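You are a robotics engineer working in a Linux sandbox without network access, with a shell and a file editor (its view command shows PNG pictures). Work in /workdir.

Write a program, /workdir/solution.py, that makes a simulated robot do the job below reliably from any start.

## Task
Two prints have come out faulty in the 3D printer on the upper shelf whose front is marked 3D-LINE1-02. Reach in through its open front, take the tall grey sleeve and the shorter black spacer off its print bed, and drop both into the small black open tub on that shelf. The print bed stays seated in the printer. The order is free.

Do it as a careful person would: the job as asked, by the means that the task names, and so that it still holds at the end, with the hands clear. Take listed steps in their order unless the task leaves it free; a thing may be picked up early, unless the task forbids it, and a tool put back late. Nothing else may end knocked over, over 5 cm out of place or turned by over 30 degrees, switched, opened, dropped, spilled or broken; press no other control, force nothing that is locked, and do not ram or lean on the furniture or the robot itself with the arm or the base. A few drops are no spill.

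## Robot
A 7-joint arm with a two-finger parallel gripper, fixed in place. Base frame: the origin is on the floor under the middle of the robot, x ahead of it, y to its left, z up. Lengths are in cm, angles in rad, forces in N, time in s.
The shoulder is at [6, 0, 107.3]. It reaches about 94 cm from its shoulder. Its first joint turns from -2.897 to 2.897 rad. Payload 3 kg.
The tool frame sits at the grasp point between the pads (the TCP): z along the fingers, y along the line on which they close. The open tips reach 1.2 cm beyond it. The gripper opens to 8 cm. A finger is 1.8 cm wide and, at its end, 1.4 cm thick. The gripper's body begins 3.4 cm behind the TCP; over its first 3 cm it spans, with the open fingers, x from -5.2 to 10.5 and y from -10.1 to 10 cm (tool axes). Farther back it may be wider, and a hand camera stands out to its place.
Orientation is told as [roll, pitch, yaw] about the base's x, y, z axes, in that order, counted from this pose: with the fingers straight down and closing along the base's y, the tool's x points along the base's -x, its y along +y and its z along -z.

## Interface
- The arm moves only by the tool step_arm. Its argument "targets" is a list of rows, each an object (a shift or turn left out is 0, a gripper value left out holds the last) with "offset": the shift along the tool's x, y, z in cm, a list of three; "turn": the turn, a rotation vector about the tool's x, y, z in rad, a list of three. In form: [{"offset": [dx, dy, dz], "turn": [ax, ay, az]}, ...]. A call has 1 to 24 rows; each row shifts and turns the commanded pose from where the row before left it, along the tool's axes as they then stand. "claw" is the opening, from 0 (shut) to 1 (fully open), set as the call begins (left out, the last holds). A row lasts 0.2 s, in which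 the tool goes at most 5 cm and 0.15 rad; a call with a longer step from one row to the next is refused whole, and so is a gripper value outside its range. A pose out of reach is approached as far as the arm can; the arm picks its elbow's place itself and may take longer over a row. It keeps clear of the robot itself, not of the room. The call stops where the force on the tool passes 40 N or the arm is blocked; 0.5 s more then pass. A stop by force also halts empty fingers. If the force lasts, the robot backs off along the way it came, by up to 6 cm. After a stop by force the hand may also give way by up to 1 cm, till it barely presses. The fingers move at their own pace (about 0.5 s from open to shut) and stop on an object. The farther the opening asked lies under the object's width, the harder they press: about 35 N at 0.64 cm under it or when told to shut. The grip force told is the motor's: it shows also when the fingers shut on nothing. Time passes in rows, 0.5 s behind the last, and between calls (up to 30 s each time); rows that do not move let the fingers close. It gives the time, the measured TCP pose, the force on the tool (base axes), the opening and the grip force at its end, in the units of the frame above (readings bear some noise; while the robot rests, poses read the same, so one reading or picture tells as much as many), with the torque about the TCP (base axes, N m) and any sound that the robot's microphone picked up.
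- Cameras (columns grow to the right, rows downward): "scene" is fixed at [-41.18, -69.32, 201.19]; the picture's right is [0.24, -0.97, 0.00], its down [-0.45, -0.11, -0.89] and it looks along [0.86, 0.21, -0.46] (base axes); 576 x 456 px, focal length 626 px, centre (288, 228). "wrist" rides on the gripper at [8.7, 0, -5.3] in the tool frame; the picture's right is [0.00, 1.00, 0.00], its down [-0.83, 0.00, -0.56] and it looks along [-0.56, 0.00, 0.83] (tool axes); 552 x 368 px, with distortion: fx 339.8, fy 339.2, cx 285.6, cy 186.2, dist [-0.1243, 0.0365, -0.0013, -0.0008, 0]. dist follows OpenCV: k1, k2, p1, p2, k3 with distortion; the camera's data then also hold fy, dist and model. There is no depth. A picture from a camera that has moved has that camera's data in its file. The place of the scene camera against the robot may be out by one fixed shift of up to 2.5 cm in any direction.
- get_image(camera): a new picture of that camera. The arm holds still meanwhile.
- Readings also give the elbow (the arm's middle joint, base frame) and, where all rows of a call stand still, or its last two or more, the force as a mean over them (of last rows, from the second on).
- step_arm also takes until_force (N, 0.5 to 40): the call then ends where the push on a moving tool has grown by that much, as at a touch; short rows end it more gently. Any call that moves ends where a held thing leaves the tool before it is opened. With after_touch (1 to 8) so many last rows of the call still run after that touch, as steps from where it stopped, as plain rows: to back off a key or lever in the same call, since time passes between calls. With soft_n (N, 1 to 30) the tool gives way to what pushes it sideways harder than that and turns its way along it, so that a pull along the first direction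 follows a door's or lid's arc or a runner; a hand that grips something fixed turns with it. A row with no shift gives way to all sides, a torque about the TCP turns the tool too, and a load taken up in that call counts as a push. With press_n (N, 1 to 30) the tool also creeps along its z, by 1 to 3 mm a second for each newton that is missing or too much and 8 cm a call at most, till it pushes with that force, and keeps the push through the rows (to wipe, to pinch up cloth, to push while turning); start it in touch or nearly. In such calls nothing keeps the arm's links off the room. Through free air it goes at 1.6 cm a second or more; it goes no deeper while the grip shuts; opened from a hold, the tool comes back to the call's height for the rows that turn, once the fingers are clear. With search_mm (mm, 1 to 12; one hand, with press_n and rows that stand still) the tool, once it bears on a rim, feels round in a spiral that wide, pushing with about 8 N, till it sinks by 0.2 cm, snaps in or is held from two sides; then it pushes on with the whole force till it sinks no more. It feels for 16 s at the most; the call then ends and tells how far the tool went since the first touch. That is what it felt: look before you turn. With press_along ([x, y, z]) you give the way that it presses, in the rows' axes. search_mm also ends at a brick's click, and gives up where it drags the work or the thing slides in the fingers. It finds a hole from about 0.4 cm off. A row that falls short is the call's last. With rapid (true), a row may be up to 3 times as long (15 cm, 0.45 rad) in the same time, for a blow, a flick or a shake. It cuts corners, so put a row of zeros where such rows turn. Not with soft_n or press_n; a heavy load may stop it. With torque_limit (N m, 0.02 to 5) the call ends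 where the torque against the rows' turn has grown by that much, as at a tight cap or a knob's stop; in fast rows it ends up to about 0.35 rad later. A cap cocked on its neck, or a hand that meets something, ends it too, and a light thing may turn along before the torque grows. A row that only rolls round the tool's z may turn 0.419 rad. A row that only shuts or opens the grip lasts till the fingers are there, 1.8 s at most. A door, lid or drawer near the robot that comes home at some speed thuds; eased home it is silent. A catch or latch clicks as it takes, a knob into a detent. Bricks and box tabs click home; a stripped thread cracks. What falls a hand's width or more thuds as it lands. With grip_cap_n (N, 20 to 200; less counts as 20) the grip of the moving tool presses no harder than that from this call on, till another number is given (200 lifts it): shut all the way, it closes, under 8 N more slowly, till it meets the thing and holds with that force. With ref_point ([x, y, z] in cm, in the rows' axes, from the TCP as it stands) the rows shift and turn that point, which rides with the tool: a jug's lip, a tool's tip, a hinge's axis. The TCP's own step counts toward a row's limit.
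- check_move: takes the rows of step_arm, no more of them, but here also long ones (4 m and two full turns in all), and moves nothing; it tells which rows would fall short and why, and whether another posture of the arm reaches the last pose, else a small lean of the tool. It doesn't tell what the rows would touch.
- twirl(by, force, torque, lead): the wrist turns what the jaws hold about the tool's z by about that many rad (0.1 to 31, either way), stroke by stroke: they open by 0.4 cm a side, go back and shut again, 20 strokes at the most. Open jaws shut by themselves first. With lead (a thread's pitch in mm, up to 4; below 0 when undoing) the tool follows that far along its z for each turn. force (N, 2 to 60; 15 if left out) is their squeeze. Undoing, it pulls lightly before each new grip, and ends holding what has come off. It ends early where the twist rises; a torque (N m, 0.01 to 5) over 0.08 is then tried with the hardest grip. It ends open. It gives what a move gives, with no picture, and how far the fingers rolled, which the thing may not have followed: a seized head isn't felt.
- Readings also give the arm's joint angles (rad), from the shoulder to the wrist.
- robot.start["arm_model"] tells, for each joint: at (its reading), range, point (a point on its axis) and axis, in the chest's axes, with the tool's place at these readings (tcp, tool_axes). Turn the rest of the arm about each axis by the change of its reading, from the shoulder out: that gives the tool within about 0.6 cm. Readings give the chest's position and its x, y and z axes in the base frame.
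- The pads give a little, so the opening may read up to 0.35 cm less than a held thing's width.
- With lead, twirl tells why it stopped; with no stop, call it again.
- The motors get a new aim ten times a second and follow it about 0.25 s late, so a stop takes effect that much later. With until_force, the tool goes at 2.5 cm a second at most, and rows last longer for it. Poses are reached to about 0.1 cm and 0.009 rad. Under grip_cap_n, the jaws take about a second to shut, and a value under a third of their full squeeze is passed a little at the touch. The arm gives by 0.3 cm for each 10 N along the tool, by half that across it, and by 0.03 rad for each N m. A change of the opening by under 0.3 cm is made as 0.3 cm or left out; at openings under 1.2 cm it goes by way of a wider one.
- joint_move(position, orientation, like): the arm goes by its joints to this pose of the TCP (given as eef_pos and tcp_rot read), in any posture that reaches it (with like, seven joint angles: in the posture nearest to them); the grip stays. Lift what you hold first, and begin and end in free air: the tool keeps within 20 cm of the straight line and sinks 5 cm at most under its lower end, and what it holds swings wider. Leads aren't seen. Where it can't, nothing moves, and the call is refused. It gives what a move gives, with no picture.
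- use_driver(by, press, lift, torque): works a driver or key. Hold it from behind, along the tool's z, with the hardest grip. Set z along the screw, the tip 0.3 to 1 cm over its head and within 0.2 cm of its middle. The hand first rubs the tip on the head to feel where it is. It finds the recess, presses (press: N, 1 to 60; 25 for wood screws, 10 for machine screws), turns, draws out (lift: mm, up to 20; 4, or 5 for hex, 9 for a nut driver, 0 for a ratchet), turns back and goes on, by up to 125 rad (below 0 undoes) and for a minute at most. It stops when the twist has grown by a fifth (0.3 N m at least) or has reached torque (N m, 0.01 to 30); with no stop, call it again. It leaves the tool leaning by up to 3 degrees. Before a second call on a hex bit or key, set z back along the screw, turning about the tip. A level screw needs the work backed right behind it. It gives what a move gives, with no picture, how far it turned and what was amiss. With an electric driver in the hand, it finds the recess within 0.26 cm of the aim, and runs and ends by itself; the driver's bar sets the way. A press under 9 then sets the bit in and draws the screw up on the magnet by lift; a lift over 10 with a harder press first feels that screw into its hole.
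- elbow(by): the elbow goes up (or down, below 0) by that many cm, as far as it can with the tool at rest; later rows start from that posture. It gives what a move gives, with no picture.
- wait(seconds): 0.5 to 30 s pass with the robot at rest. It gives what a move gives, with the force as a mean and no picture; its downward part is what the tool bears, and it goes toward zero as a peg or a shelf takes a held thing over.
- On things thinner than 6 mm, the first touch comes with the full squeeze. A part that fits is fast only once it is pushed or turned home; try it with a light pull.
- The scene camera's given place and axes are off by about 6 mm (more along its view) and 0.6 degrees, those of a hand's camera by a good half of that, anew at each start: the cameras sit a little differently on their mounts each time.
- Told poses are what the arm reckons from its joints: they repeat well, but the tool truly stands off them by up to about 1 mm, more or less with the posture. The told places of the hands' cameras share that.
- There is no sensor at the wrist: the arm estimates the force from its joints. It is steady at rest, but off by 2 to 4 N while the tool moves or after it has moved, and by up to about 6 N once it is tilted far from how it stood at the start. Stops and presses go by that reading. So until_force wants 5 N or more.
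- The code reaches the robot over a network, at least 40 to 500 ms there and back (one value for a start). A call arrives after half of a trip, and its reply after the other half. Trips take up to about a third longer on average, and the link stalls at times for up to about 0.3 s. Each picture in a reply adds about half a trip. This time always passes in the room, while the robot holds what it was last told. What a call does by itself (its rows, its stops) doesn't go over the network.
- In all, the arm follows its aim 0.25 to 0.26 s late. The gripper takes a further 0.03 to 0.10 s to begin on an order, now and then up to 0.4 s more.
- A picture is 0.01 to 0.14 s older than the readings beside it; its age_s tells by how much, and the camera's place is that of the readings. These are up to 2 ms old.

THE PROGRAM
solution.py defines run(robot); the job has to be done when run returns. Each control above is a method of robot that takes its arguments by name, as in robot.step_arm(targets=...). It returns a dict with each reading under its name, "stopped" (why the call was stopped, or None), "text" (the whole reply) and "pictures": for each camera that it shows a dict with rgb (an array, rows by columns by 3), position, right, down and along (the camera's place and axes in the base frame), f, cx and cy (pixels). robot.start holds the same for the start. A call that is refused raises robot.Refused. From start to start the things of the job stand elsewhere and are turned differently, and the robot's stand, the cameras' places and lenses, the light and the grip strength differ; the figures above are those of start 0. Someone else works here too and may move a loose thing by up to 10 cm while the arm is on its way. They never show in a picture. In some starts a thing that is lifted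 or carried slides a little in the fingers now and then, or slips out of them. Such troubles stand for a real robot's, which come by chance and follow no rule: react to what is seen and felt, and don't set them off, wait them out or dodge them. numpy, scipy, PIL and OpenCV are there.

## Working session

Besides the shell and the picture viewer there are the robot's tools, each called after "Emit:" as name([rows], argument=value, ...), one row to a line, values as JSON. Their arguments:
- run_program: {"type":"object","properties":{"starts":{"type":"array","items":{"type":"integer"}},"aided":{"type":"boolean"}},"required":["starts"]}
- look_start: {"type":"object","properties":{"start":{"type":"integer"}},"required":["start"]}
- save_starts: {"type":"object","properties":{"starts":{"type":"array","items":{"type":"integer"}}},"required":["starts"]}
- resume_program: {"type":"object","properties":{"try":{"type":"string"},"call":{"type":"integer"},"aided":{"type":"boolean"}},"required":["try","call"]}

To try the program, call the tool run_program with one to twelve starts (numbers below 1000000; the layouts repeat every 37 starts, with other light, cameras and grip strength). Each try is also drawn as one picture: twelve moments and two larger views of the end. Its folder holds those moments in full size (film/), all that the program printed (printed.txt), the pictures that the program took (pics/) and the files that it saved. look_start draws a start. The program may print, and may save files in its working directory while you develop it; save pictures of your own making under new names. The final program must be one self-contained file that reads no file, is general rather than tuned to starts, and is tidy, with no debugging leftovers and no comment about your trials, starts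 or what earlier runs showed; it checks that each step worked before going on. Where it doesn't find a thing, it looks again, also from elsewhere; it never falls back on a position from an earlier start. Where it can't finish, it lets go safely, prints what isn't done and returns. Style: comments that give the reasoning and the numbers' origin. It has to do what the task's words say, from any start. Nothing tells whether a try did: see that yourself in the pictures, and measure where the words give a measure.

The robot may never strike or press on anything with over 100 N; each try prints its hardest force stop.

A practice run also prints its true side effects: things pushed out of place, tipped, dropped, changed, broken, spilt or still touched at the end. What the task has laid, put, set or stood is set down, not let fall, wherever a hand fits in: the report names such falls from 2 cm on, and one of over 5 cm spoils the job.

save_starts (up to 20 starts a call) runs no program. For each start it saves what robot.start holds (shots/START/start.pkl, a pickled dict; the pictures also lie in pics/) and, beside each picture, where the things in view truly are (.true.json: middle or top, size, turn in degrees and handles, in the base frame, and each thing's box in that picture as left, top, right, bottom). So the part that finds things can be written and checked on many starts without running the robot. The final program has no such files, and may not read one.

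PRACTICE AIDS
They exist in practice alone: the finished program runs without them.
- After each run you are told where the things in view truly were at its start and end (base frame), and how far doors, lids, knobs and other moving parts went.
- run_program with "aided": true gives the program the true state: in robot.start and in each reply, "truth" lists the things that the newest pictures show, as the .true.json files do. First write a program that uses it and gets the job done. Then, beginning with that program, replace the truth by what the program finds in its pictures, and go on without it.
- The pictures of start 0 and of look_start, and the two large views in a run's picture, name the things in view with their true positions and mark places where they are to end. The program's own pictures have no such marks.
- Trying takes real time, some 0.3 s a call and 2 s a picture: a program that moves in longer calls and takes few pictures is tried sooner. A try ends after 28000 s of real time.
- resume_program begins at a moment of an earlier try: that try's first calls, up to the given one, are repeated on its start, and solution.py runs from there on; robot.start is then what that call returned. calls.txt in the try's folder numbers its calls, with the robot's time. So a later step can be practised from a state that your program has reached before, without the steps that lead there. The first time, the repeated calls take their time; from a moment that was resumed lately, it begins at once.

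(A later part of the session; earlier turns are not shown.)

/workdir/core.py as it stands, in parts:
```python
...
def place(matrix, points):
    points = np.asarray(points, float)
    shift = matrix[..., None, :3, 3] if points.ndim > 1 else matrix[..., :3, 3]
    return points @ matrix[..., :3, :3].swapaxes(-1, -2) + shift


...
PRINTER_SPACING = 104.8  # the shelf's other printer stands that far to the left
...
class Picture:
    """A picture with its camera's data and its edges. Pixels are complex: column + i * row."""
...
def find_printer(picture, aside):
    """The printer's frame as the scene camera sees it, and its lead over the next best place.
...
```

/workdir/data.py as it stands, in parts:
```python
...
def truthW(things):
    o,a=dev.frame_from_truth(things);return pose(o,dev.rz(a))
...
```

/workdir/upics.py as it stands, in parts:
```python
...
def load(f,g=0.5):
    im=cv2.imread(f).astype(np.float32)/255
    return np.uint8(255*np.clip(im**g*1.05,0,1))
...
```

View /workdir/view/s.png

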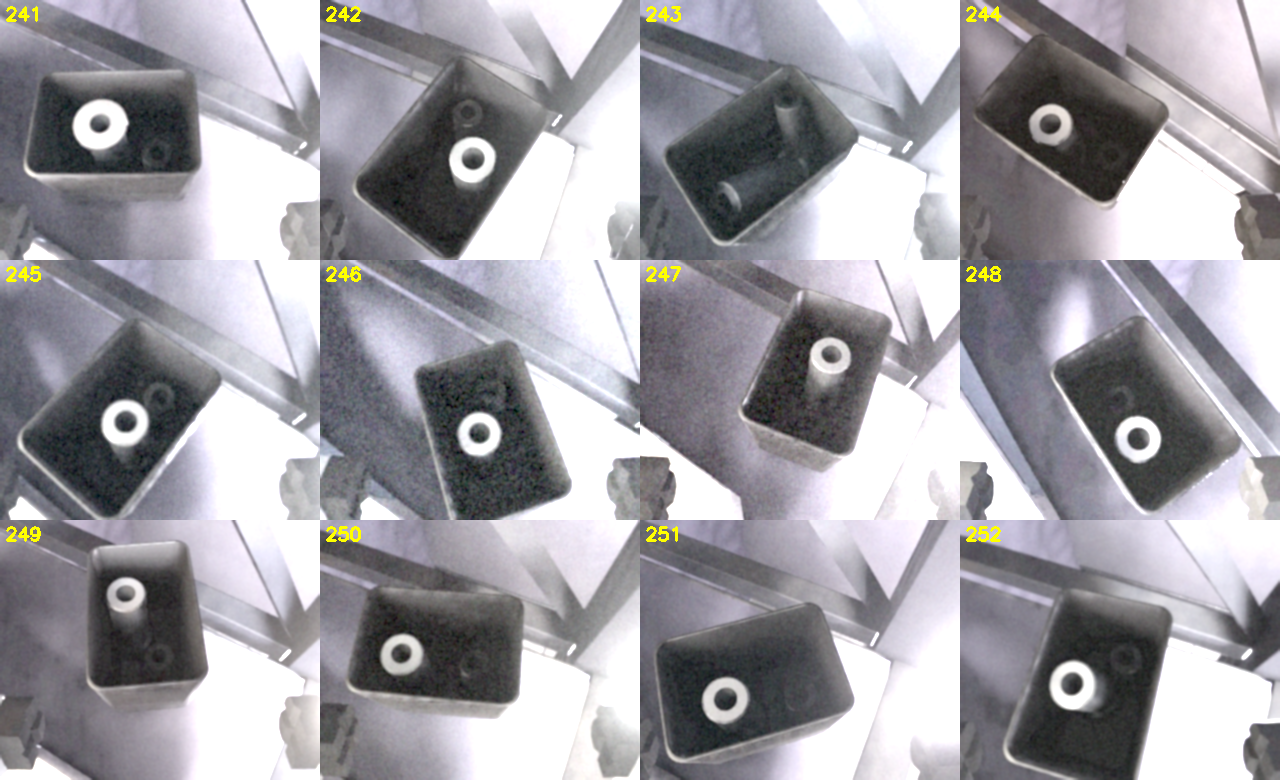

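Emit:
run_program(starts=[253,254,255,256,257,258,259,260,261,262,263,264])

```text
start 253: the program ran to its end; ended at 151 s after 55 calls; force stops 0; side effects: none; picture: runs/050_start253/film.png
truly, at the start (base frame, cm): printed sleeve middle [47.0, -20.0, 151.7], turned -90.0 degrees; purge tub middle [35.1, -57.4, 142.8], turned 130.0 degrees; printed spacer middle [46.5, -11.0, 150.5], turned -90.0 degrees; upper right printer start key middle [35.0, -38.4, 141.7], slid to -0.0 (shut 0.0, open 0.2); upper right printer bed-down key middle [35.0, -43.2, 141.7], slid to -0.0 (shut 0.0, open 0.2); print bed middle [51.5, -18.6, 148.1], turned -90.0 degrees; upper right printer bed lift middle [55.1, -18.6, 146.6], slid to -0.0 (shut -0.2, open 16.9); upper right printer middle [51.5, -18.6, 157.2], turned -90.0 degrees
truly, at the end (base frame, cm): printed sleeve middle [35.6, -58.6, 140.7], turned -53.0 degrees; purge tub middle [35.3, -57.3, 142.8], turned 129.0 degrees; printed spacer middle [37.0, -54.7, 142.9], turned -159.0 degrees; upper right printer start key middle [35.0, -38.4, 141.7], slid to -0.0 (shut 0.0, open 0.2); upper right printer bed-down key middle [35.0, -43.2, 141.7], slid to -0.0 (shut 0.0, open 0.2); upper right printer top lid middle [50.3, -18.6, 175.2], turned to -0.0 degrees (shut 0.0, open 100.0); print bed middle [51.5, -18.6, 148.1], turned -90.0 degrees; upper right printer middle [51.5, -18.6, 157.2], turned -90.0 degrees; upper right printer bed lift middle [55.1, -18.6, 146.6], slid to -0.0 (shut -0.2, open 16.9)
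truly, parts that move: upper right printer start key slides from 0 (shut) to 2 (open) mm: -0 at the start, -0 to -0 on the way, -0 at the end; upper right printer bed-down key slides from 0 (shut) to 2 (open) mm: -0 at the start, -0 to -0 on the way, -0 at the end; upper right printer bed lift slides from -2 (shut) to 169 (open) mm: -0 at the start, -0 to -0 on the way, -0 at the end; upper right printer top lid turns from 0 (shut) to 100 (open) degrees: -0 at the start, -0 to -0 on the way, -0 at the end; upper right printer power switch turns from -11 (shut) to 11 (open) degrees: 11 at the start, 11 to 11 on the way, 11 at the end

start 254: the program ran to its end; ended at 138 s after 55 calls; force stops 0; side effects: none; picture: runs/050_start254/film.png
truly, at the start (base frame, cm): printed sleeve middle [61.5, -33.2, 151.7], turned -135.0 degrees; purge tub middle [31.2, -56.2, 142.8], turned -29.0 degrees; printed spacer middle [67.5, -26.5, 150.5], turned -135.0 degrees; upper right printer start key middle [40.0, -37.8, 141.7], slid to -0.0 (shut 0.0, open 0.2); upper right printer bed-down key middle [36.6, -41.1, 141.7], slid to -0.0 (shut 0.0, open 0.2); print bed middle [65.7, -35.4, 148.1], turned -135.0 degrees; upper right printer bed lift middle [68.3, -38.0, 146.6], slid to -0.0 (shut -0.2, open 16.9)
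truly, at the end (base frame, cm): printed sleeve middle [31.3, -55.8, 140.7], turned 166.0 degrees; purge tub middle [31.4, -55.3, 142.8], turned -30.0 degrees; upper right printer start key middle [40.0, -37.8, 141.7], slid to -0.0 (shut 0.0, open 0.2); upper right printer bed-down key middle [36.6, -41.1, 141.7], slid to -0.0 (shut 0.0, open 0.2); upper right printer top lid middle [64.8, -34.6, 175.2], turned to -0.0 degrees (shut 0.0, open 100.0); print bed middle [65.7, -35.4, 148.1], turned -135.0 degrees; upper right printer middle [65.7, -35.4, 157.2], turned -135.0 degrees; upper right printer bed lift middle [68.3, -38.0, 146.6], slid to -0.0 (shut -0.2, open 16.9)
truly, parts that move: upper right printer start key slides from 0 (shut) to 2 (open) mm: -0 at the start, -0 to -0 on the way, -0 at the end; upper right printer bed-down key slides from 0 (shut) to 2 (open) mm: -0 at the start, -0 to -0 on the way, -0 at the end; upper right printer bed lift slides from -2 (shut) to 169 (open) mm: -0 at the start, -0 to -0 on the way, -0 at the end; upper right printer top lid turns from 0 (shut) to 100 (open) degrees: -0 at the start, -0 to -0 on the way, -0 at the end; upper right printer power switch turns from -11 (shut) to 11 (open) degrees: 11 at the start, 11 to 11 on the way, 11 at the end

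start 255: the program ran to its end; ended at 129 s after 53 calls; force stops 0; side effects: none; picture: runs/050_start255/film.png
truly, at the start (base frame, cm): printed sleeve middle [52.0, -15.0, 151.7], turned -90.0 degrees; purge tub middle [44.0, -50.2, 142.8], turned 25.0 degrees; printed spacer middle [51.5, -6.0, 150.5], turned -90.0 degrees; upper right printer start key middle [40.0, -33.4, 141.7], slid to -0.0 (shut 0.0, open 0.2); upper right printer bed-down key middle [40.0, -38.2, 141.7], slid to -0.0 (shut 0.0, open 0.2); upper right printer power switch middle [39.7, 10.2, 142.0], turned to 11.0 degrees (shut -11.0, open 11.0); print bed middle [56.5, -13.6, 148.1], turned -90.0 degrees; upper right printer bed lift middle [60.1, -13.6, 146.6], slid to -0.0 (shut -0.2, open 16.9); upper right printer middle [56.5, -13.6, 157.2], turned -90.0 degrees
truly, at the end (base frame, cm): printed sleeve middle [43.4, -48.6, 142.5], turned 167.0 degrees; purge tub middle [44.2, -49.9, 142.8], turned 26.0 degrees; printed spacer middle [45.5, -51.0, 141.3], turned -143.0 degrees; upper right printer start key middle [40.0, -33.4, 141.7], slid to -0.0 (shut 0.0, open 0.2); upper right printer bed-down key middle [40.0, -38.2, 141.7], slid to -0.0 (shut 0.0, open 0.2); upper right printer top lid middle [55.3, -13.6, 175.2], turned to -0.0 degrees (shut 0.0, open 100.0); print bed middle [56.5, -13.6, 148.1], turned -90.0 degrees; upper right printer middle [56.5, -13.6, 157.2], turned -90.0 degrees; upper right printer bed lift middle [60.1, -13.6, 146.6], slid to -0.0 (shut -0.2, open 16.9); upper right printer power switch middle [39.7, 10.2, 142.0], turned to 11.0 degrees (shut -11.0, open 11.0)
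truly, parts that move: upper right printer start key slides from 0 (shut) to 2 (open) mm: -0 at the start, -0 to -0 on the way, -0 at the end; upper right printer bed-down key slides from 0 (shut) to 2 (open) mm: -0 at the start, -0 to -0 on the way, -0 at the end; upper right printer power switch turns from -11 (shut) to 11 (open) degrees: 11 at the start, 11 to 11 on the way, 11 at the end; upper right printer bed lift slides from -2 (shut) to 169 (open) mm: -0 at the start, -0 to -0 on the way, -0 at the end; upper right printer top lid turns from 0 (shut) to 100 (open) degrees: -0 at the start, -0 to -0 on the way, -0 at the end

start 256: the program ran to its end; ended at 133 s after 55 calls; force stops 0; side effects: none; picture: runs/050_start256/film.png
truly, at the start (base frame, cm): printed sleeve middle [72.0, -5.0, 151.7], turned -90.0 degrees; purge tub middle [65.8, -42.2, 142.8], turned 37.0 degrees; printed spacer middle [71.5, 4.0, 150.5], turned -90.0 degrees; upper right printer start key middle [60.0, -23.4, 141.7], slid to -0.0 (shut 0.0, open 0.2); upper right printer bed-down key middle [60.0, -28.2, 141.7], slid to -0.0 (shut 0.0, open 0.2); print bed middle [76.5, -3.6, 148.1], turned -90.0 degrees; upper right printer bed lift middle [80.1, -3.6, 146.6], slid to -0.0 (shut -0.2, open 16.9); upper right printer middle [76.5, -3.6, 157.2], turned -90.0 degrees; snap hook middle [48.6, -52.0, 130.9], turned -90.0 degrees
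truly, at the end (base frame, cm): printed sleeve middle [65.9, -41.7, 142.5], turned -138.0 degrees; purge tub middle [64.8, -41.1, 142.8], turned 38.0 degrees; upper right printer start key middle [60.0, -23.4, 141.7], slid to -0.0 (shut 0.0, open 0.2); upper right printer bed-down key middle [60.0, -28.2, 141.7], slid to -0.0 (shut 0.0, open 0.2); upper right printer top lid middle [75.3, -3.6, 175.2], turned to -0.0 degrees (shut 0.0, open 100.0); print bed middle [76.5, -3.6, 148.1], turned -90.0 degrees; upper right printer middle [76.5, -3.6, 157.2], turned -90.0 degrees; upper right printer bed lift middle [80.1, -3.6, 146.6], slid to -0.0 (shut -0.2, open 16.9)
truly, parts that move: upper right printer start key slides from 0 (shut) to 2 (open) mm: -0 at the start, -0 to -0 on the way, -0 at the end; upper right printer bed-down key slides from 0 (shut) to 2 (open) mm: -0 at the start, -0 to -0 on the way, -0 at the end; upper right printer bed lift slides from -2 (shut) to 169 (open) mm: -0 at the start, -0 to -0 on the way, -0 at the end; upper right printer top lid turns from 0 (shut) to 100 (open) degrees: -0 at the start, -0 to -0 on the way, -0 at the end

start 257: the program ran to its end; ended at 180 s after 78 calls; force stops 0; side effects: none; picture: runs/050_start257/film.png
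truly, at the start (base frame, cm): printed sleeve middle [33.2, -54.4, 151.7], turned -135.0 degrees; purge tub middle [-0.2, -74.0, 142.8], turned -137.0 degrees; printed spacer middle [39.2, -47.7, 150.5], turned -135.0 degrees; printed spacer middle [49.5, -17.0, 140.9], turned -135.0 degrees; upper right printer power switch middle [42.3, -27.9, 142.0], turned to 11.0 degrees (shut -11.0, open 11.0)
truly, at the end (base frame, cm): printed sleeve middle [1.5, -74.5, 142.5], turned 162.0 degrees; purge tub middle [0.8, -73.4, 142.8], turned -133.0 degrees; upper right printer start key middle [11.7, -59.0, 141.7], slid to -0.0 (shut 0.0, open 0.2); upper right printer bed-down key middle [8.3, -62.4, 141.7], slid to -0.0 (shut 0.0, open 0.2); upper right printer top lid middle [36.6, -55.8, 175.2], turned to -0.0 degrees (shut 0.0, open 100.0); print bed middle [37.4, -56.6, 148.1], turned -135.0 degrees; upper right printer middle [37.4, -56.6, 157.2], turned -135.0 degrees; upper right printer bed lift middle [40.0, -59.2, 146.6], slid to -0.0 (shut -0.2, open 16.9)
truly, parts that move: upper right printer power switch turns from -11 (shut) to 11 (open) degrees: 11 at the start, 11 to 11 on the way, 11 at the end; upper right printer start key slides from 0 (shut) to 2 (open) mm: -0 at the start, -0 to -0 on the way, -0 at the end; upper right printer bed-down key slides from 0 (shut) to 2 (open) mm: -0 at the start, -0 to -0 on the way, -0 at the end; upper right printer bed lift slides from -2 (shut) to 169 (open) mm: -0 at the start, -0 to -0 on the way, -0 at the end; upper right printer top lid turns from 0 (shut) to 100 (open) degrees: -0 at the start, -0 to -0 on the way, -0 at the end
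Trying again: the black spacer is no longer where it was.
Trying again: the move ended early (stopped in row 7: the held thing left the tool; the commanded pose is now the measured one).

start 258: the program ran to its end; ended at 47 s after 5 calls; force stops 0; side effects: none; picture: runs/050_start258/film.png
truly, at the start (base frame, cm): printed sleeve middle [57.0, 0.0, 151.7], turned -90.0 degrees; purge tub middle [52.6, -36.7, 142.8], turned -72.0 degrees; printed spacer middle [56.5, 9.0, 150.5], turned -90.0 degrees; upper right printer start key middle [45.0, -18.4, 141.7], slid to -0.0 (shut 0.0, open 0.2); upper right printer bed-down key middle [45.0, -23.2, 141.7], slid to -0.0 (shut 0.0, open 0.2); print bed middle [61.5, 1.4, 148.1], turned -90.0 degrees; upper right printer bed lift middle [65.1, 1.4, 146.6], slid to -0.0 (shut -0.2, open 16.9)
truly, at the end (base frame, cm): printed sleeve middle [57.0, 0.0, 151.7], turned -90.0 degrees; purge tub middle [52.6, -36.7, 142.8], turned -72.0 degrees; printed spacer middle [56.5, 9.0, 150.5], turned -90.0 degrees
truly, parts that move: upper right printer start key slides from 0 (shut) to 2 (open) mm: -0 at the start, -0 to -0 on the way, -0 at the end; upper right printer bed-down key slides from 0 (shut) to 2 (open) mm: -0 at the start, -0 to -0 on the way, -0 at the end; upper right printer bed lift slides from -2 (shut) to 169 (open) mm: -0 at the start, -0 to -0 on the way, -0 at the end
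Giving up: the move ended early (fell short).
Not done: the grey sleeve isn't known to be in the tub.
Not done: the black spacer isn't known to be in the tub.

start 259: the program ran to its end; ended at 151 s after 52 calls; force stops 0; side effects: none; picture: runs/050_start259/film.png
truly, at the start (base frame, cm): printed sleeve middle [47.4, -54.4, 151.7], turned -135.0 degrees; purge tub middle [18.2, -79.1, 142.8], turned 44.0 degrees; printed spacer middle [53.4, -47.7, 150.5], turned -135.0 degrees
truly, at the end (base frame, cm): printed sleeve middle [18.0, -80.4, 142.5], turned 179.0 degrees; purge tub middle [18.0, -79.3, 142.8], turned 41.0 degrees; upper right printer start key middle [25.9, -59.0, 141.7], slid to -0.0 (shut 0.0, open 0.2); upper right printer bed-down key middle [22.5, -62.4, 141.7], slid to -0.0 (shut 0.0, open 0.2); upper right printer top lid middle [50.7, -55.8, 175.2], turned to -0.0 degrees (shut 0.0, open 100.0); print bed middle [51.5, -56.6, 148.1], turned -135.0 degrees; upper right printer middle [51.5, -56.6, 157.2], turned -135.0 degrees; upper right printer bed lift middle [54.1, -59.2, 146.6], slid to -0.0 (shut -0.2, open 16.9)
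truly, parts that move: upper right printer top lid turns from 0 (shut) to 100 (open) degrees: -0 at the start, -0 to -0 on the way, -0 at the end; upper right printer bed lift slides from -2 (shut) to 169 (open) mm: -0 at the start, -0 to -0 on the way, -0 at the end; upper right printer power switch turns from -11 (shut) to 11 (open) degrees: 11 at the start, 11 to 11 on the way, 11 at the end; upper right printer start key slides from 0 (shut) to 2 (open) mm: -0 at the start, -0 to -0 on the way, -0 at the end; upper right printer bed-down key slides from 0 (shut) to 2 (open) mm: -0 at the start, -0 to -0 on the way, -0 at the end

start 260: the program ran to its end; ended at 165 s after 62 calls; force stops 0; side effects: none; picture: runs/050_start260/film.png
truly, at the start (base frame, cm): printed sleeve middle [47.4, -40.3, 151.7], turned -135.0 degrees; purge tub middle [19.7, -63.3, 142.8], turned -72.0 degrees; printed spacer middle [53.4, -33.6, 150.5], turned -135.0 degrees
truly, at the end (base frame, cm): printed sleeve middle [20.4, -62.3, 142.5], turned -167.0 degrees; purge tub middle [19.8, -63.0, 142.8], turned -73.0 degrees; upper right printer start key middle [25.9, -44.8, 141.7], slid to -0.0 (shut 0.0, open 0.2); upper right printer bed-down key middle [22.5, -48.2, 141.7], slid to -0.0 (shut 0.0, open 0.2); upper right printer top lid middle [50.7, -41.6, 175.2], turned to -0.0 degrees (shut 0.0, open 100.0); print bed middle [51.5, -42.5, 148.1], turned -135.0 degrees; upper right printer middle [51.5, -42.5, 157.2], turned -135.0 degrees; upper right printer bed lift middle [54.1, -45.1, 146.6], slid to -0.0 (shut -0.2, open 16.9)
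truly, parts that move: upper right printer top lid turns from 0 (shut) to 100 (open) degrees: -0 at the start, -0 to -0 on the way, -0 at the end; upper right printer bed lift slides from -2 (shut) to 169 (open) mm: -0 at the start, -0 to -0 on the way, -0 at the end; upper right printer start key slides from 0 (shut) to 2 (open) mm: -0 at the start, -0 to -0 on the way, -0 at the end; upper right printer power switch turns from -11 (shut) to 11 (open) degrees: 11 at the start, 11 to 11 on the way, 11 at the end; upper right printer bed-down key slides from 0 (shut) to 2 (open) mm: -0 at the start, -0 to -0 on the way, -0 at the end
Trying again: the black spacer is no longer where it was.

start 261: the program ran to its end; ended at 167 s after 62 calls; force stops 0; side effects: none; picture: runs/050_start261/film.png
truly, at the start (base frame, cm): printed sleeve middle [54.4, -40.3, 151.7], turned -135.0 degrees; purge tub middle [25.2, -63.8, 142.8], turned -40.0 degrees; printed spacer middle [60.5, -33.6, 150.5], turned -135.0 degrees
truly, at the end (base frame, cm): printed sleeve middle [25.8, -62.4, 142.8], turned -165.0 degrees; purge tub middle [24.9, -63.1, 142.8], turned -42.0 degrees; printed spacer middle [23.9, -65.4, 141.7], turned -172.0 degrees; upper right printer start key middle [32.9, -44.8, 141.7], slid to -0.0 (shut 0.0, open 0.2); upper right printer bed-down key middle [29.6, -48.2, 141.7], slid to -0.0 (shut 0.0, open 0.2); upper right printer top lid middle [57.8, -41.6, 175.2], turned to -0.0 degrees (shut 0.0, open 100.0); print bed middle [58.6, -42.5, 148.1], turned -135.0 degrees; upper right printer middle [58.6, -42.5, 157.2], turned -135.0 degrees; upper right printer bed lift middle [61.2, -45.1, 146.6], slid to -0.0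 (shut -0.2, open 16.9)
truly, parts that move: upper right printer bed lift slides from -2 (shut) to 169 (open) mm: -0 at the start, -0 to -0 on the way, -0 at the end; upper right printer top lid turns from 0 (shut) to 100 (open) degrees: -0 at the start, -0 to -0 on the way, -0 at the end; upper right printer start key slides from 0 (shut) to 2 (open) mm: -0 at the start, -0 to -0 on the way, -0 at the end; upper right printer power switch turns from -11 (shut) to 11 (open) degrees: 11 at the start, 11 to 11 on the way, 11 at the end; upper right printer bed-down key slides from 0 (shut) to 2 (open) mm: -0 at the start, -0 to -0 on the way, -0 at the end
Trying again: the black spacer is no longer where it was.

start 262: the program ran to its end; ended at 144 s after 53 calls; force stops 0; side effects: none; picture: runs/050_start262/film.png
truly, at the start (base frame, cm): printed sleeve middle [58.0, 50.9, 151.7], turned -45.0 degrees; purge tub middle [73.9, 18.2, 142.8], turned -81.0 degrees; printed spacer middle [51.3, 56.9, 150.5], turned -45.0 degrees; upper right printer bed-down key middle [65.9, 26.0, 141.7], slid to -0.0 (shut 0.0, open 0.2); upper right printer start key middle [62.5, 29.4, 141.7], slid to -0.0 (shut 0.0, open 0.2)
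truly, at the end (base frame, cm): printed sleeve middle [73.3, 19.9, 142.5], turned -128.0 degrees; purge tub middle [73.7, 19.0, 142.8], turned -79.0 degrees; printed spacer middle [76.1, 18.7, 141.3], turned -101.0 degrees; upper right printer start key middle [62.5, 29.4, 141.7], slid to -0.0 (shut 0.0, open 0.2); upper right printer bed-down key middle [65.9, 26.0, 141.7], slid to -0.0 (shut 0.0, open 0.2); upper right printer top lid middle [59.3, 54.2, 175.2], turned to -0.0 degrees (shut 0.0, open 100.0); print bed middle [60.2, 55.1, 148.1], turned -45.0 degrees; upper right printer middle [60.2, 55.1, 157.2], turned -45.0 degrees; upper right printer bed lift middle [62.7, 57.7, 146.6], slid to -0.0 (shut -0.2, open 16.9)
truly, parts that move: upper right printer bed-down key slides from 0 (shut) to 2 (open) mm: -0 at the start, -0 to -0 on the way, -0 at the end; upper right printer start key slides from 0 (shut) to 2 (open) mm: -0 at the start, -0 to -0 on the way, -0 at the end; upper right printer top lid turns from 0 (shut) to 100 (open) degrees: -0 at the start, -0 to -0 on the way, -0 at the end; upper right printer bed lift slides from -2 (shut) to 169 (open) mm: -0 at the start, -0 to -0 on the way, -0 at the end; upper right printer power switch turns from -11 (shut) to 11 (open) degrees: 11 at the start, 11 to 11 on the way, 11 at the end

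start 263: the program ran to its end; ended at 139 s after 53 calls; force stops 0; side effects: none; picture: runs/050_start263/film.png
truly, at the start (base frame, cm): printed sleeve middle [47.0, -20.0, 151.7], turned -90.0 degrees; purge tub middle [35.5, -57.5, 142.8], turned -30.0 degrees; printed spacer middle [46.5, -11.0, 150.5], turned -90.0 degrees; upper right printer start key middle [35.0, -38.4, 141.7], slid to -0.0 (shut 0.0, open 0.2); upper right printer bed-down key middle [35.0, -43.2, 141.7], slid to -0.0 (shut 0.0, open 0.2); upper right printer power switch middle [34.7, 5.2, 142.0], turned to 11.0 degrees (shut -11.0, open 11.0); print bed middle [51.5, -18.6, 148.1], turned -90.0 degrees; upper right printer bed lift middle [55.1, -18.6, 146.6], slid to -0.0 (shut -0.2, open 16.9); upper right printer middle [51.5, -18.6, 157.2], turned -90.0 degrees
truly, at the end (base frame, cm): printed sleeve middle [34.1, -56.0, 142.5], turned -139.0 degrees; purge tub middle [34.9, -56.7, 142.8], turned -32.0 degrees; upper right printer start key middle [35.0, -38.4, 141.7], slid to -0.0 (shut 0.0, open 0.2); upper right printer bed-down key middle [35.0, -43.2, 141.7], slid to -0.0 (shut 0.0, open 0.2); upper right printer top lid middle [50.3, -18.6, 175.2], turned to -0.0 degrees (shut 0.0, open 100.0); print bed middle [51.5, -18.6, 148.1], turned -90.0 degrees; upper right printer middle [51.5, -18.6, 157.2], turned -90.0 degrees; upper right printer bed lift middle [55.1, -18.6, 146.6], slid to -0.0 (shut -0.2, open 16.9); upper right printer power switch middle [34.7, 5.2, 142.0], turned to 11.0 degrees (shut -11.0, open 11.0)
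truly, parts that move: upper right printer start key slides from 0 (shut) to 2 (open) mm: -0 at the start, -0 to -0 on the way, -0 at the end; upper right printer bed-down key slides from 0 (shut) to 2 (open) mm: -0 at the start, -0 to -0 on the way, -0 at the end; upper right printer power switch turns from -11 (shut) to 11 (open) degrees: 11 at the start, 11 to 11 on the way, 11 at the end; upper right printer bed lift slides from -2 (shut) to 169 (open) mm: -0 at the start, -0 to -0 on the way, -0 at the end; upper right printer top lid turns from 0 (shut) to 100 (open) degrees: -0 at the start, -0 to -0 on the way, -0 at the end

start 264: the program ran to its end; ended at 148 s after 61 calls; force stops 0; side effects: none; picture: runs/050_start264/film.png
truly, at the start (base frame, cm): printed sleeve middle [57.0, 10.0, 151.7], turned -90.0 degrees; purge tub middle [54.0, -27.5, 142.8], turned -112.0 degrees; printed spacer middle [56.5, 19.0, 150.5], turned -90.0 degrees; print bed middle [61.5, 11.4, 148.1], turned -90.0 degrees
truly, at the end (base frame, cm): printed sleeve middle [56.2, -27.8, 142.5], turned -120.0 degrees; purge tub middle [54.3, -27.6, 142.8], turned -112.0 degrees; upper right printer start key middle [45.0, -8.4, 141.7], slid to -0.0 (shut 0.0, open 0.2); upper right printer bed-down key middle [45.0, -13.2, 141.7], slid to -0.0 (shut 0.0, open 0.2); upper right printer top lid middle [60.3, 11.4, 175.2], turned to -0.0 degrees (shut 0.0, open 100.0); print bed middle [61.5, 11.4, 148.1], turned -90.0 degrees; upper right printer middle [61.5, 11.4, 157.2], turned -90.0 degrees; upper right printer bed lift middle [65.1, 11.4, 146.6], slid to -0.0 (shut -0.2, open 16.9)
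truly, parts that move: upper right printer start key slides from 0 (shut) to 2 (open) mm: -0 at the start, -0 to -0 on the way, -0 at the end; upper right printer bed lift slides from -2 (shut) to 169 (open) mm: -0 at the start, -0 to -0 on the way, -0 at the end; upper right printer top lid turns from 0 (shut) to 100 (open) degrees: -0 at the start, -0 to -0 on the way, -0 at the end; upper right printer bed-down key slides from 0 (shut) to 2 (open) mm: -0 at the start, -0 to -0 on the way, -0 at the end; upper right printer power switch turns from -11 (shut) to 11 (open) degrees: 11 at the start, 11 to 11 on the way, 11 at the end
Trying again: the black spacer is no longer where it was.
```

```bash
cd /workdir && cat runs/050_start258/calls.txt; ls runs/050_start258/pics; cat rep.py
```

```text
1 13.6 s step_arm
2 13.8 s get_image
3 27.4 s step_arm
4 27.6 s get_image
5 47.0 s step_arm
000_scene.json
000_scene.png
000_wrist.json
000_wrist.png
003_scene.json
003_scene.png
006_scene.json
006_scene.png
"""offline replay of an unaided try: kinematic arm, recorded pictures. Gives a log like the dev logger's."""
import sys,glob,json,pickle,cv2,numpy as np,importlib.util,dev
from scipy.spatial.transform import Rotation
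def replay_run(d,widths=(2.28,1.78)):
    spec=importlib.util.spec_from_file_location('S',f'runs/{d}/solution.py');S=importlib.util.module_from_spec(spec);spec.loader.exec_module(S)
    start,_=dev.load(int(d.split('start')[1])%37)
    def cam(f):
        c=json.load(open(f[:-4]+'.json'));c['rgb']=cv2.imread(f)[:,:,::-1].copy();return c
    files=sorted(glob.glob(f'runs/{d}/pics/*_wrist.png'))[1:]
    CAM=S.pose(S.CAMERA_IN_TOOL,np.array([[0,1,0],[-.829,0,-.559],[-.559,0,.829]]).T)
    w0=cam(f'runs/{d}/pics/000_wrist.png');C0=S.pose(w0['position'],np.array([w0['right'],w0['down'],w0['along']]).T)
    T0=S.pose(start['eef_pos'],Rotation.from_euler('xyz',start['tcp_rot']).as_matrix()@S.FINGERS_DOWN);CAM=np.linalg.inv(T0)@C0
    log=[]
    class Fake:
        class Refused(Exception):pass
        def __init__(s): s.q=np.array(start['joint angles'],float);s.w=8;s.start=dict(start,pictures=dict(scene=cam(f'runs/{d}/pics/000_scene.png')));s.width=0
        def read(s):
            T=S.link_frames(s.q)[S.TOOL]
            return {'joint angles':s.q.copy(),'eef_pos':T[:3,3],'tcp_rot':Rotation.from_matrix(T[:3,:3]@S.FINGERS_DOWN).as_euler('xyz'),'stopped':None,'grip_width':s.w}
        def step_arm(s,targets,claw=None,until_force=None):
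            T=S.link_frames(s.q)[S.TOOL];P=[]
            for r in targets:
                T=T@S.pose(r.get('offset',(0,0,0)),Rotation.from_rotvec(r.get('turn',(0,0,0))).as_matrix());P.append(T)
            s.q=S.replay(s.q,np.array(P)[None])[0][0,-1]
            if claw is not None: s.w=claw*8 if claw else widths[job.tries[-1] is S.SPACER]
            return s.read()
        def elbow(s,by): s.q=S.swing_elbow(s.q,by)[-1];return s.read()
        def wait(s,seconds):return s.read()
        def get_image(s,camera):
            if not files: raise StopIteration
            f=files.pop(0);c=cam(f);C=S.pose(c['position'],np.array([c['right'],c['down'],c['along']]).T);T=C@np.linalg.inv(CAM)
            T[:3,:3]=Rotation.from_matrix(T[:3,:3]).as_matrix();old=S.link_frames(s.q)[S.TOOL]
            s.q=S.replay(s.q,S.between(old,T,8)[None])[0][0,-1];job.arm.reading=s.read()
            fr=sys._getframe(1);tags=[]
            while fr and len(tags)<3: tags.append(fr.f_code.co_name);fr=fr.f_back
            j=job;log.append(dict(tag='<'.join(tags[1:]),cam=c,truth=None,G=j.arm.printer,mount=j.mount,load=j.arm.load,held=j.held and (j.held[0].name,j.held[1]),tub=j.tub,reading=j.arm.reading))
            print(len(log)-1,f[-13:-10],log[-1]['tag'],np.round(S.apart(old,T),2))
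            return dict(pictures={camera:c})
    r=Fake();job=S.Job(r)
    try: job.survey();job.clear_bed()
    except (StopIteration,S.Trouble) as t: print('end',repr(t))
    pickle.dump(log,open(f'runs/{d}/log.pkl','wb'))
if __name__=='__main__': replay_run(sys.argv[1])
```

View /workdir/runs/050_start258/film.png

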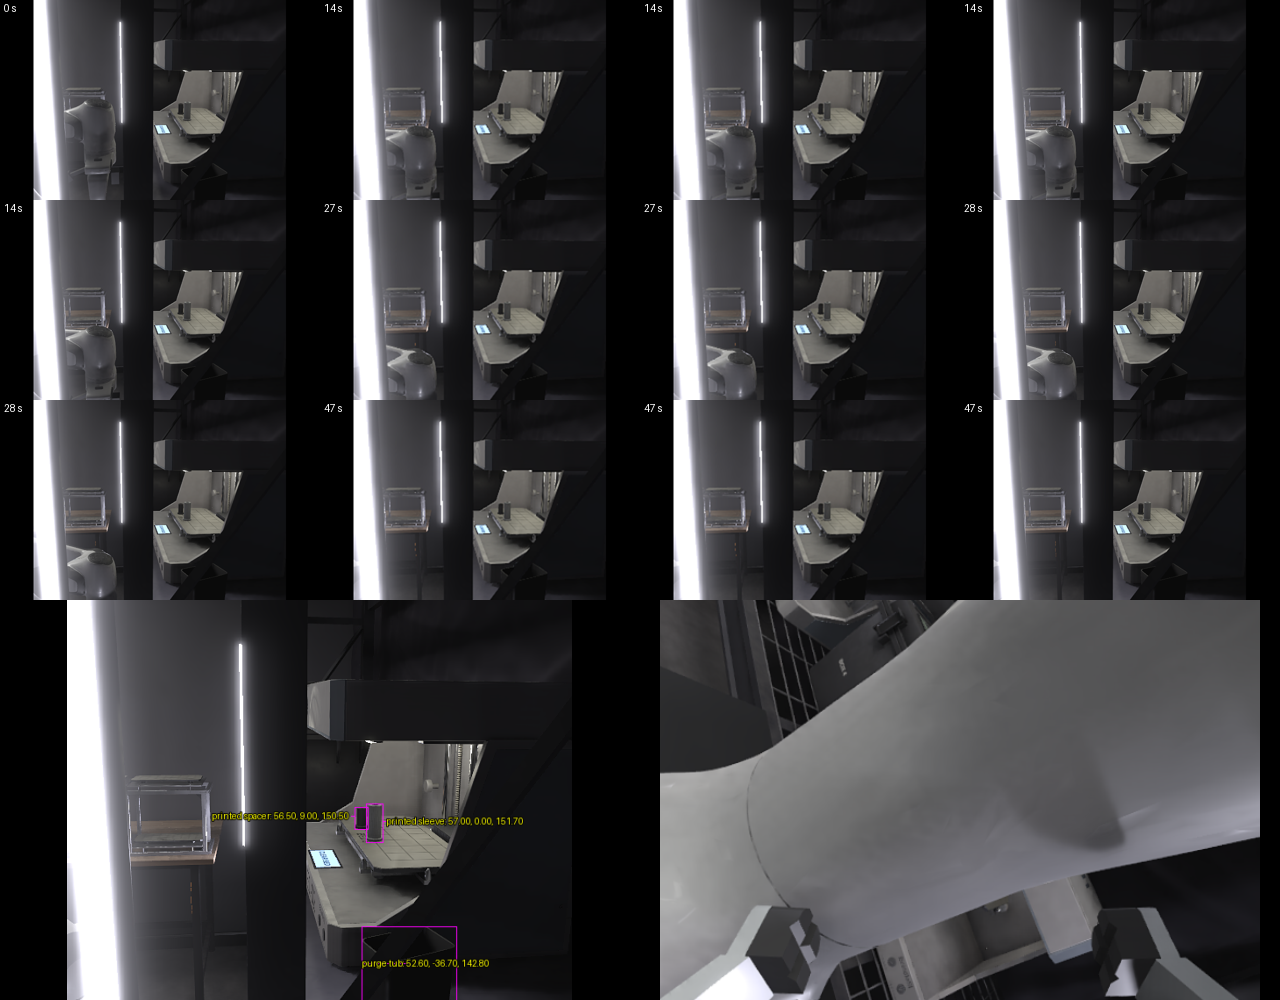

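Emit:
save_starts(starts=[258])

```text
shots/258: start.pkl, pics/000_scene.true.json, pics/000_wrist.true.json
```

```bash
cd /workdir && cat src/32_printer*; cat > t81.py <<'E'
from data import *
import time
np.set_printoptions(suppress=True,precision=2,linewidth=200)
d,t=dev.load(258);W=truthW(t);print('true',W[:3,3],np.degrees(np.arctan2(W[1,0],W[0,0])))
c=d['pictures']['scene'];print('cam in printer',place(np.linalg.inv(W),c['position']),c['f'],d['eef_pos'])
for k in ('000','003','006'):
    c=json.load(open(f'runs/050_start258/pics/{k}_scene.json'));c['rgb']=cv2.imread(f'runs/050_start258/pics/{k}_scene.png')[:,:,::-1]
    for aside in (0,PRINTER_SPACING):
        t0=time.time();P,lead=find_printer(Picture(c),aside);print(k,aside,P[:3,3],np.degrees(np.arctan2(P[1,0],P[0,0])).round(1),round(lead,3),round(time.time()-t0,1))
E
OMP_NUM_THREADS=1 python t81.py
```

```text
def mirrored(corners):
    return np.concatenate([strokes(np.multiply(corners, (1, side, 1))) for side in (-1, 1)])


# The printer's outlines: the bed, the display's lit field, the base's front and the side walls.
BODY_EDGES = np.concatenate([
    oblong((-8, 8), (-17.45, 17.45), BED_Z, chamfer=1.5),
    oblong((-15.35, -11.05), (-5.05, 5.05), 144.85, chamfer=0.2, spacing=0.5),
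    mirrored([(FRONT_U, 0, 139.45), (FRONT_U, 27.7, 139.45)]),
    mirrored([(FRONT_U, 0, 144.65), (FRONT_U, 27.7, 144.65)]),
    mirrored([(-15, SIDE_V, 144.7), (-11, SIDE_V, 144.6), (-2.8, SIDE_V, 149.5), (2.3, SIDE_V, 168.5)])])
# The grid printed on the bed has 7 by 3 fields.
GRID_EDGES = np.concatenate(
    [strokes([(-4.6, v, BED_Z), (6.4, v, BED_Z)]) for v in np.linspace(-13.9, 13.9, 8)]
    + [strokes([(u, -13.9, BED_Z), (u, 13.9, BED_Z)]) for u in np.linspace(-4.6, 6.4, 4)])
# The roof with the round badge on its front.
ROOF_EDGES = np.concatenate([
    oblong((FRONT_U, 16.5), (-SIDE_V, SIDE_V), ROOF_Z, chamfer=1.5),
    mirrored([(FRONT_U, 0, 168.5), (FRONT_U, 27.7, 168.5), (FRONT_U, 27.7, ROOF_Z)]),
    mirrored([(-15, SIDE_V, 168.5), (2, SIDE_V, 168.5)]),
    laid(pose((FRONT_U, 0, 172), turned("y", 90)), ring(2.0, 0))])


# The marking 3D-LINE1-02 on the base's front: where each sign begins (v), and its strokes in mm.
SIGNS = [
    (14.07, [(0, 25), (5, 30), (14, 30), (19, 26), (17, 18), (9, 16), (18, 13), (20, 7), (16, 0), (6, 0),
             (0, 6)]),
    (11.0, [(0, 0), (0, 30), (13, 30), (22, 26), (25, 16), (22, 5), (13, 0), (0, 0)]),
    (7.8, [(0, 11), (11, 11)]),
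    (5.8, [(0, 31), (0, 0), (19, 0)]),
    (3.0, [(0, 31), (0, -1)]),
    (1.67, [(0, -1), (0, 31), (23, 0), (23, 31)]),
    (-1.9, [(23, 30), (0, 30), (0, 0), (24, 0)]), (-1.9, [(0, 16), (22, 16)]),
    (-5.03, [(1, 25), (11, 30), (11, 0)]), (-5.03, [(0, 0), (20, 0)]),
    (-7.6, [(0, 11), (11, 11)]),
    (-9.4, [(10, 31), (2, 27), (0, 15), (2, 3), (10, -1), (17, 3), (19, 15), (17, 27), (10, 31)]),
    (-12.17, [(0, 25), (4, 30), (13, 31), (18, 25), (16, 18), (4, 8), (0, 0), (20, 0)])]
MARKING = [strokes([(FRONT_U, v - x / 10, 140.43 + y / 10) for x, y in corners], 0.4)
           for v, corners in SIGNS]


def read_marking(picture, printer):
    """Shares of the marking's strokes that are darker than both sides: of all, and of the last 2."""
    samples = np.concatenate(MARKING)
    aside = 55 * np.cross(samples[:, 1] - samples[:, 0], (1, 0, 0))  # 0.55 cm, clear of the ink
    shifts = grid([0], *2 * [np.arange(-0.9, 1, 0.15)])[:, None]
    left, middle, right = (picture.sample(picture.grey, picture.project(place(printer, points + shifts)))
                           for points in (samples[:, 0] + aside, samples[:, 0], samples[:, 0] - aside))
    inked = (middle > 0) & (middle < 0.9 * np.minimum(left, right))
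    inked = inked[inked.sum(1).argmax()]
    return inked.mean(), inked[-len(MARKING[-1]):].mean()


def find_printer(picture, aside):
    """The printer's frame as the scene camera sees it, and its lead over the next best place.

    What is sought in the picture is a printer of its type that stands that far (cm) to its left.
    """
    edges = np.concatenate([BODY_EDGES, ROOF_EDGES])
    # Anywhere within the arm's reach, with its open front toward the robot. The height is free
    # because the camera's given place may be out by 3 cm.
    options = grid(np.arange(-20, 111, 2.5), np.arange(-100, 101, 2.5), [-1.5, 1.5], np.arange(-36, 37, 4))
    offsets = options[:, :2] - SHOULDER[:2]
    options[:, 3] += np.degrees(np.arctan2(offsets[:, 1], offsets[:, 0]))
    options = options[np.abs(np.linalg.norm(offsets, axis=1) - 65) < 30]
    options[:, :3] = place(flat_pose(*options.T), (0, aside, 0))

    def score(options, blur=6):
        return picture.support(laid(flat_pose(*options.T), edges[::4]), blur).mean(1)

    guesses = [evolve(lambda options: score(options, 3), guess, (2, 2, 1.5, 2), rounds=6)
               for guess in best_of(options, score, 30, (5, 5, 5, 8))]
    results = []
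    for guess, _ in sorted(guesses, key=lambda guess: -guess[1])[:12]:
        found, share = fit([picture], lambda x, _: laid(flat_pose(*x), edges), guess, (3, 3, 3, 3), (6, 3))
        results.append((found, share + read_marking(picture, flat_pose(*found))[0]))
    best, match = best_fit(results)
    rival = max([0.5] + [match for found, match in results if np.linalg.norm(found - best) > 10])
    return flat_pose(*best[:2], 0, best[3]) @ pose((0, -aside, 0)), match - rival


def nudge(parameters):
    """A small change of pose from three shifts (cm) and three turns (degrees)."""
    return pose(parameters[:3], Rotation.from_rotvec(np.radians(parameters[3:])).as_matrix())


def register(pictures, search):
    """Where the hand camera's pictures show the printer, and how the camera sits on its mount.

    Both are given as changes to what the pictures' camera poses assume. The printer is sought
    that many cm around. Also gives the share of the outline in view that fits.
    """
    edges = np.concatenate([BODY_EDGES, GRID_EDGES])

    def score(options):
        samples = laid(flat_pose(*options.T), edges[::3])
        return sum(picture.support(samples, 4).mean(1) for picture in pictures)

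    def outline(x, picture):
        mount = picture.camera @ np.linalg.inv(nudge(x[3:])) @ np.linalg.inv(picture.camera)
        return laid(mount @ flat_pose(x[0], x[1], 0, x[2]), edges)

    steps = np.arange(-search, search + 0.1, 0.5)
    guesses = best_of(grid(steps, steps, [0], steps[::2]), score, 3, 1.5)
    # The mount is out by about 0.35 cm and 0.35 degrees.
    spread = np.r_[2, 2, 2, np.full(6, 0.35)]
    found, share = best_fit(fit(pictures, outline, np.r_[u, v, yaw, np.zeros(6)], spread, (10, 5, 2.5))
                            for u, v, _, yaw in guesses)
    in_view = np.mean([picture.read(picture.free, picture.project(edges[:, 0])) for picture in pictures])
    return flat_pose(*found[:2], 0, found[2]), nudge(found[3:]), share / max(in_view, 0.1)
true [61.5  1.4  0. ] 0.0
cam in printer [-25.28 -92.06 173.48] 604.7 [28.02, -17.27, 130.63]
000 0 [61.42  0.33  0.  ] 0.2 0.037 3.6
000 104.8 [64.82 34.39  0.  ] -5.6 0.028 3.5
003 0 [61.42  0.3   0.  ] 0.2 0.123 3.7
003 104.8 [64.76 33.84  0.  ] -5.6 0.044 4.0
006 0 [61.05 -5.61  0.  ] -5.5 0.186 3.8
006 104.8 [65.06 36.4   0.  ] -5.6 0.052 3.7
```

```bash
cd /workdir && ls shots | wc -l; cat > t82.py <<'E'
from data import *
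np.set_printoptions(suppress=True,precision=0,linewidth=200)
R=[]
for s in sorted(int(x) for x in os.listdir('shots')):
    d,t=dev.load(s)
    try: W=truthW(t)
    except Exception as e: print(s,'no truth');continue
    c=d['pictures']['scene'];p=place(np.linalg.inv(W),c['position'])
    R.append((np.degrees(np.arctan2(p[1],-p[0])),s,s%37,*p))
R.sort();R=np.array(R)
print(R[:14]);print(R[-14:]);print(np.histogram(R[:,0],np.arange(-90,91,15))[0])
print(R[R[:,2]==258%37])
E
OMP_NUM_THREADS=1 python t82.py; grep -n "def load" -A8 dev.py;  grep -n "def frame_from_truth" -A14 dev.py
```

```text
238
120 no truth
[[ -75.  258.   36.  -25.  -92.  173.]
 [ -53.    0.    0.  -57.  -75.  201.]
 [ -52. 1147.    0.  -76.  -96.  223.]
 [ -51. 1189.    5.  -78.  -95.  221.]
 [ -43. 1046.   10.  -63.  -60.  207.]
 [ -43. 1091.   18.  -57.  -54.  215.]
 [ -43.   29.   29.  -69.  -64.  200.]
 [ -42. 1098.   25.  -67.  -61.  204.]
 [ -42. 1187.    3.  -71.  -63.  197.]
 [ -41. 1113.    3.  -87.  -76.  228.]
 [ -41. 1039.    3.  -69.  -60.  201.]
 [ -41. 1164.   17.  -66.  -57.  208.]
 [ -41. 1054.   18.  -66.  -57.  207.]
 [ -40. 1130.   20.  -70.  -59.  201.]]
[[  59. 1161.   14.  -71.  118.  213.]
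 [  59.   15.   15.  -35.   59.  175.]
 [  60. 1000.    1.  -45.   76.  182.]
 [  60. 1103.   30.  -79.  138.  192.]
 [  62. 1128.   18.  -32.   62.  176.]
 [  63. 1107.   34.  -31.   61.  171.]
 [  64.   17.   17.  -30.   61.  175.]
 [  65. 1089.   16.  -52.  114.  190.]
 [  67. 1087.   14.  -25.   60.  180.]
 [  68. 1120.   10.  -39.   95.  178.]
 [  68. 1073.    0.  -49.  124.  188.]
 [  71. 1121.   11.  -33.   96.  190.]
 [  71. 1175.   28.  -39.  117.  187.]
 [  72. 1119.    9.  -41.  125.  190.]]
[ 0  1  3 69 47  3  1 14 53 35 11  0]
[[ -75.  258.   36.  -25.  -92.  173.]
 [ -40.   36.   36.  -58.  -49.  215.]
 [  39. 1109.   36.  -50.   40.  202.]
 [  43. 1183.   36.  -46.   43.  201.]
 [  47. 1146.   36.  -75.   82.  176.]
 [  52. 1035.   36.  -39.   50.  195.]
 [  58. 1072.   36.  -37.   59.  176.]]
9:def load(s):
10-    d=pickle.load(open(f'shots/{s}/start.pkl','rb'))
11-    t=json.load(open(f'shots/{s}/pics/000_scene.true.json'))['things']
12-    return d,t
13-def project(cam,P):
14-    P=np.atleast_2d(P)-cam['position'];R=np.array([cam['right'],cam['down'],cam['along']]);c=P@R.T
15-    x,y=c[:,0]/c[:,2],c[:,1]/c[:,2]
16-    if 'dist' in cam:
17-        k1,k2,p1,p2,k3=cam['dist'];r=x*x+y*y;g=1+k1*r+k2*r*r+k3*r**3
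4:def frame_from_truth(things):
5-    sl=[x for x in things if x['name']=='printed sleeve'][0]
6-    a=np.radians(sl['yaw']+90)
7-    R=rz(a); o=np.array([*sl['centre'][:2],0])-R@np.array([-4.5,-1.4,0])
8-    return o,a
9-def load(s):
10-    d=pickle.load(open(f'shots/{s}/start.pkl','rb'))
11-    t=json.load(open(f'shots/{s}/pics/000_scene.true.json'))['things']
12-    return d,t
13-def project(cam,P):
14-    P=np.atleast_2d(P)-cam['position'];R=np.array([cam['right'],cam['down'],cam['along']]);c=P@R.T
15-    x,y=c[:,0]/c[:,2],c[:,1]/c[:,2]
16-    if 'dist' in cam:
17-        k1,k2,p1,p2,k3=cam['dist'];r=x*x+y*y;g=1+k1*r+k2*r*r+k3*r**3
18-        x,y=x*g+2*p1*x*y+p2*(r+2*x*x),y*g+p1*(r+2*y*y)+2*p2*x*y
```

Emit:
save_starts(starts=[2000,2001,2002,2003,2004,2005,2006,2007,2008,2009,2010,2011,2012,2013,2014,2015,2016,2017,2018,2019])

```text
shots/2000: start.pkl, pics/000_scene.true.json, pics/000_wrist.true.json
shots/2001: start.pkl, pics/000_scene.true.json, pics/000_wrist.true.json
shots/2002: start.pkl, pics/000_scene.true.json, pics/000_wrist.true.json
shots/2003: start.pkl, pics/000_scene.true.json, pics/000_wrist.true.json
shots/2004: start.pkl, pics/000_scene.true.json, pics/000_wrist.true.json
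shots/2005: start.pkl, pics/000_scene.true.json, pics/000_wrist.true.json
shots/2006: start.pkl, pics/000_scene.true.json, pics/000_wrist.true.json
shots/2007: start.pkl, pics/000_scene.true.json, pics/000_wrist.true.json
shots/2008: start.pkl, pics/000_scene.true.json, pics/000_wrist.true.json
shots/2009: start.pkl, pics/000_scene.true.json, pics/000_wrist.true.json
shots/2010: start.pkl, pics/000_scene.true.json, pics/000_wrist.true.json
shots/2011: start.pkl, pics/000_scene.true.json, pics/000_wrist.true.json
shots/2012: start.pkl, pics/000_scene.true.json, pics/000_wrist.true.json
shots/2013: start.pkl, pics/000_scene.true.json, pics/000_wrist.true.json
shots/2014: start.pkl, pics/000_scene.true.json, pics/000_wrist.true.json
shots/2015: start.pkl, pics/000_scene.true.json, pics/000_wrist.true.json
shots/2016: start.pkl, pics/000_scene.true.json, pics/000_wrist.true.json
shots/2017: start.pkl, pics/000_scene.true.json, pics/000_wrist.true.json
shots/2018: start.pkl, pics/000_scene.true.json, pics/000_wrist.true.json
shots/2019: start.pkl, pics/000_scene.true.json, pics/000_wrist.true.json
```

Emit:
save_starts(starts=[2020,2021,2022,2023,2024,2025,2026,2027,2028,2029,2030,2031,2032,2033,2034,2035,2036,2037,2038,2039])

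```text
shots/2020: start.pkl, pics/000_scene.true.json, pics/000_wrist.true.json
shots/2021: start.pkl, pics/000_scene.true.json, pics/000_wrist.true.json
shots/2022: start.pkl, pics/000_scene.true.json, pics/000_wrist.true.json
shots/2023: start.pkl, pics/000_scene.true.json, pics/000_wrist.true.json
shots/2024: start.pkl, pics/000_scene.true.json, pics/000_wrist.true.json
shots/2025: start.pkl, pics/000_scene.true.json, pics/000_wrist.true.json
shots/2026: start.pkl, pics/000_scene.true.json, pics/000_wrist.true.json
shots/2027: start.pkl, pics/000_scene.true.json, pics/000_wrist.true.json
shots/2028: start.pkl, pics/000_scene.true.json, pics/000_wrist.true.json
shots/2029: start.pkl, pics/000_scene.true.json, pics/000_wrist.true.json
shots/2030: start.pkl, pics/000_scene.true.json, pics/000_wrist.true.json
shots/2031: start.pkl, pics/000_scene.true.json, pics/000_wrist.true.json
shots/2032: start.pkl, pics/000_scene.true.json, pics/000_wrist.true.json
shots/2033: start.pkl, pics/000_scene.true.json, pics/000_wrist.true.json
shots/2034: start.pkl, pics/000_scene.true.json, pics/000_wrist.true.json
shots/2035: start.pkl, pics/000_scene.true.json, pics/000_wrist.true.json
shots/2036: start.pkl, pics/000_scene.true.json, pics/000_wrist.true.json
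shots/2037: start.pkl, pics/000_scene.true.json, pics/000_wrist.true.json
shots/2038: start.pkl, pics/000_scene.true.json, pics/000_wrist.true.json
shots/2039: start.pkl, pics/000_scene.true.json, pics/000_wrist.true.json
```

Emit:
save_starts(starts=[2040,2041,2042,2043,2044,2045,2046,2047,2048,2049,2050,2051,2052,2053,2054,2055,2056,2057,2058,2059])

```text
shots/2040: start.pkl, pics/000_scene.true.json, pics/000_wrist.true.json
shots/2041: start.pkl, pics/000_scene.true.json, pics/000_wrist.true.json
shots/2042: start.pkl, pics/000_scene.true.json, pics/000_wrist.true.json
shots/2043: start.pkl, pics/000_scene.true.json, pics/000_wrist.true.json
shots/2044: start.pkl, pics/000_scene.true.json, pics/000_wrist.true.json
shots/2045: start.pkl, pics/000_scene.true.json, pics/000_wrist.true.json
shots/2046: start.pkl, pics/000_scene.true.json, pics/000_wrist.true.json
shots/2047: start.pkl, pics/000_scene.true.json, pics/000_wrist.true.json
shots/2048: start.pkl, pics/000_scene.true.json, pics/000_wrist.true.json
shots/2049: start.pkl, pics/000_scene.true.json, pics/000_wrist.true.json
shots/2050: start.pkl, pics/000_scene.true.json, pics/000_wrist.true.json
shots/2051: start.pkl, pics/000_scene.true.json, pics/000_wrist.true.json
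shots/2052: start.pkl, pics/000_scene.true.json, pics/000_wrist.true.json
shots/2053: start.pkl, pics/000_scene.true.json, pics/000_wrist.true.json
shots/2054: start.pkl, pics/000_scene.true.json, pics/000_wrist.true.json
shots/2055: start.pkl, pics/000_scene.true.json, pics/000_wrist.true.json
shots/2056: start.pkl, pics/000_scene.true.json, pics/000_wrist.true.json
shots/2057: start.pkl, pics/000_scene.true.json, pics/000_wrist.true.json
shots/2058: start.pkl, pics/000_scene.true.json, pics/000_wrist.true.json
shots/2059: start.pkl, pics/000_scene.true.json, pics/000_wrist.true.json
```

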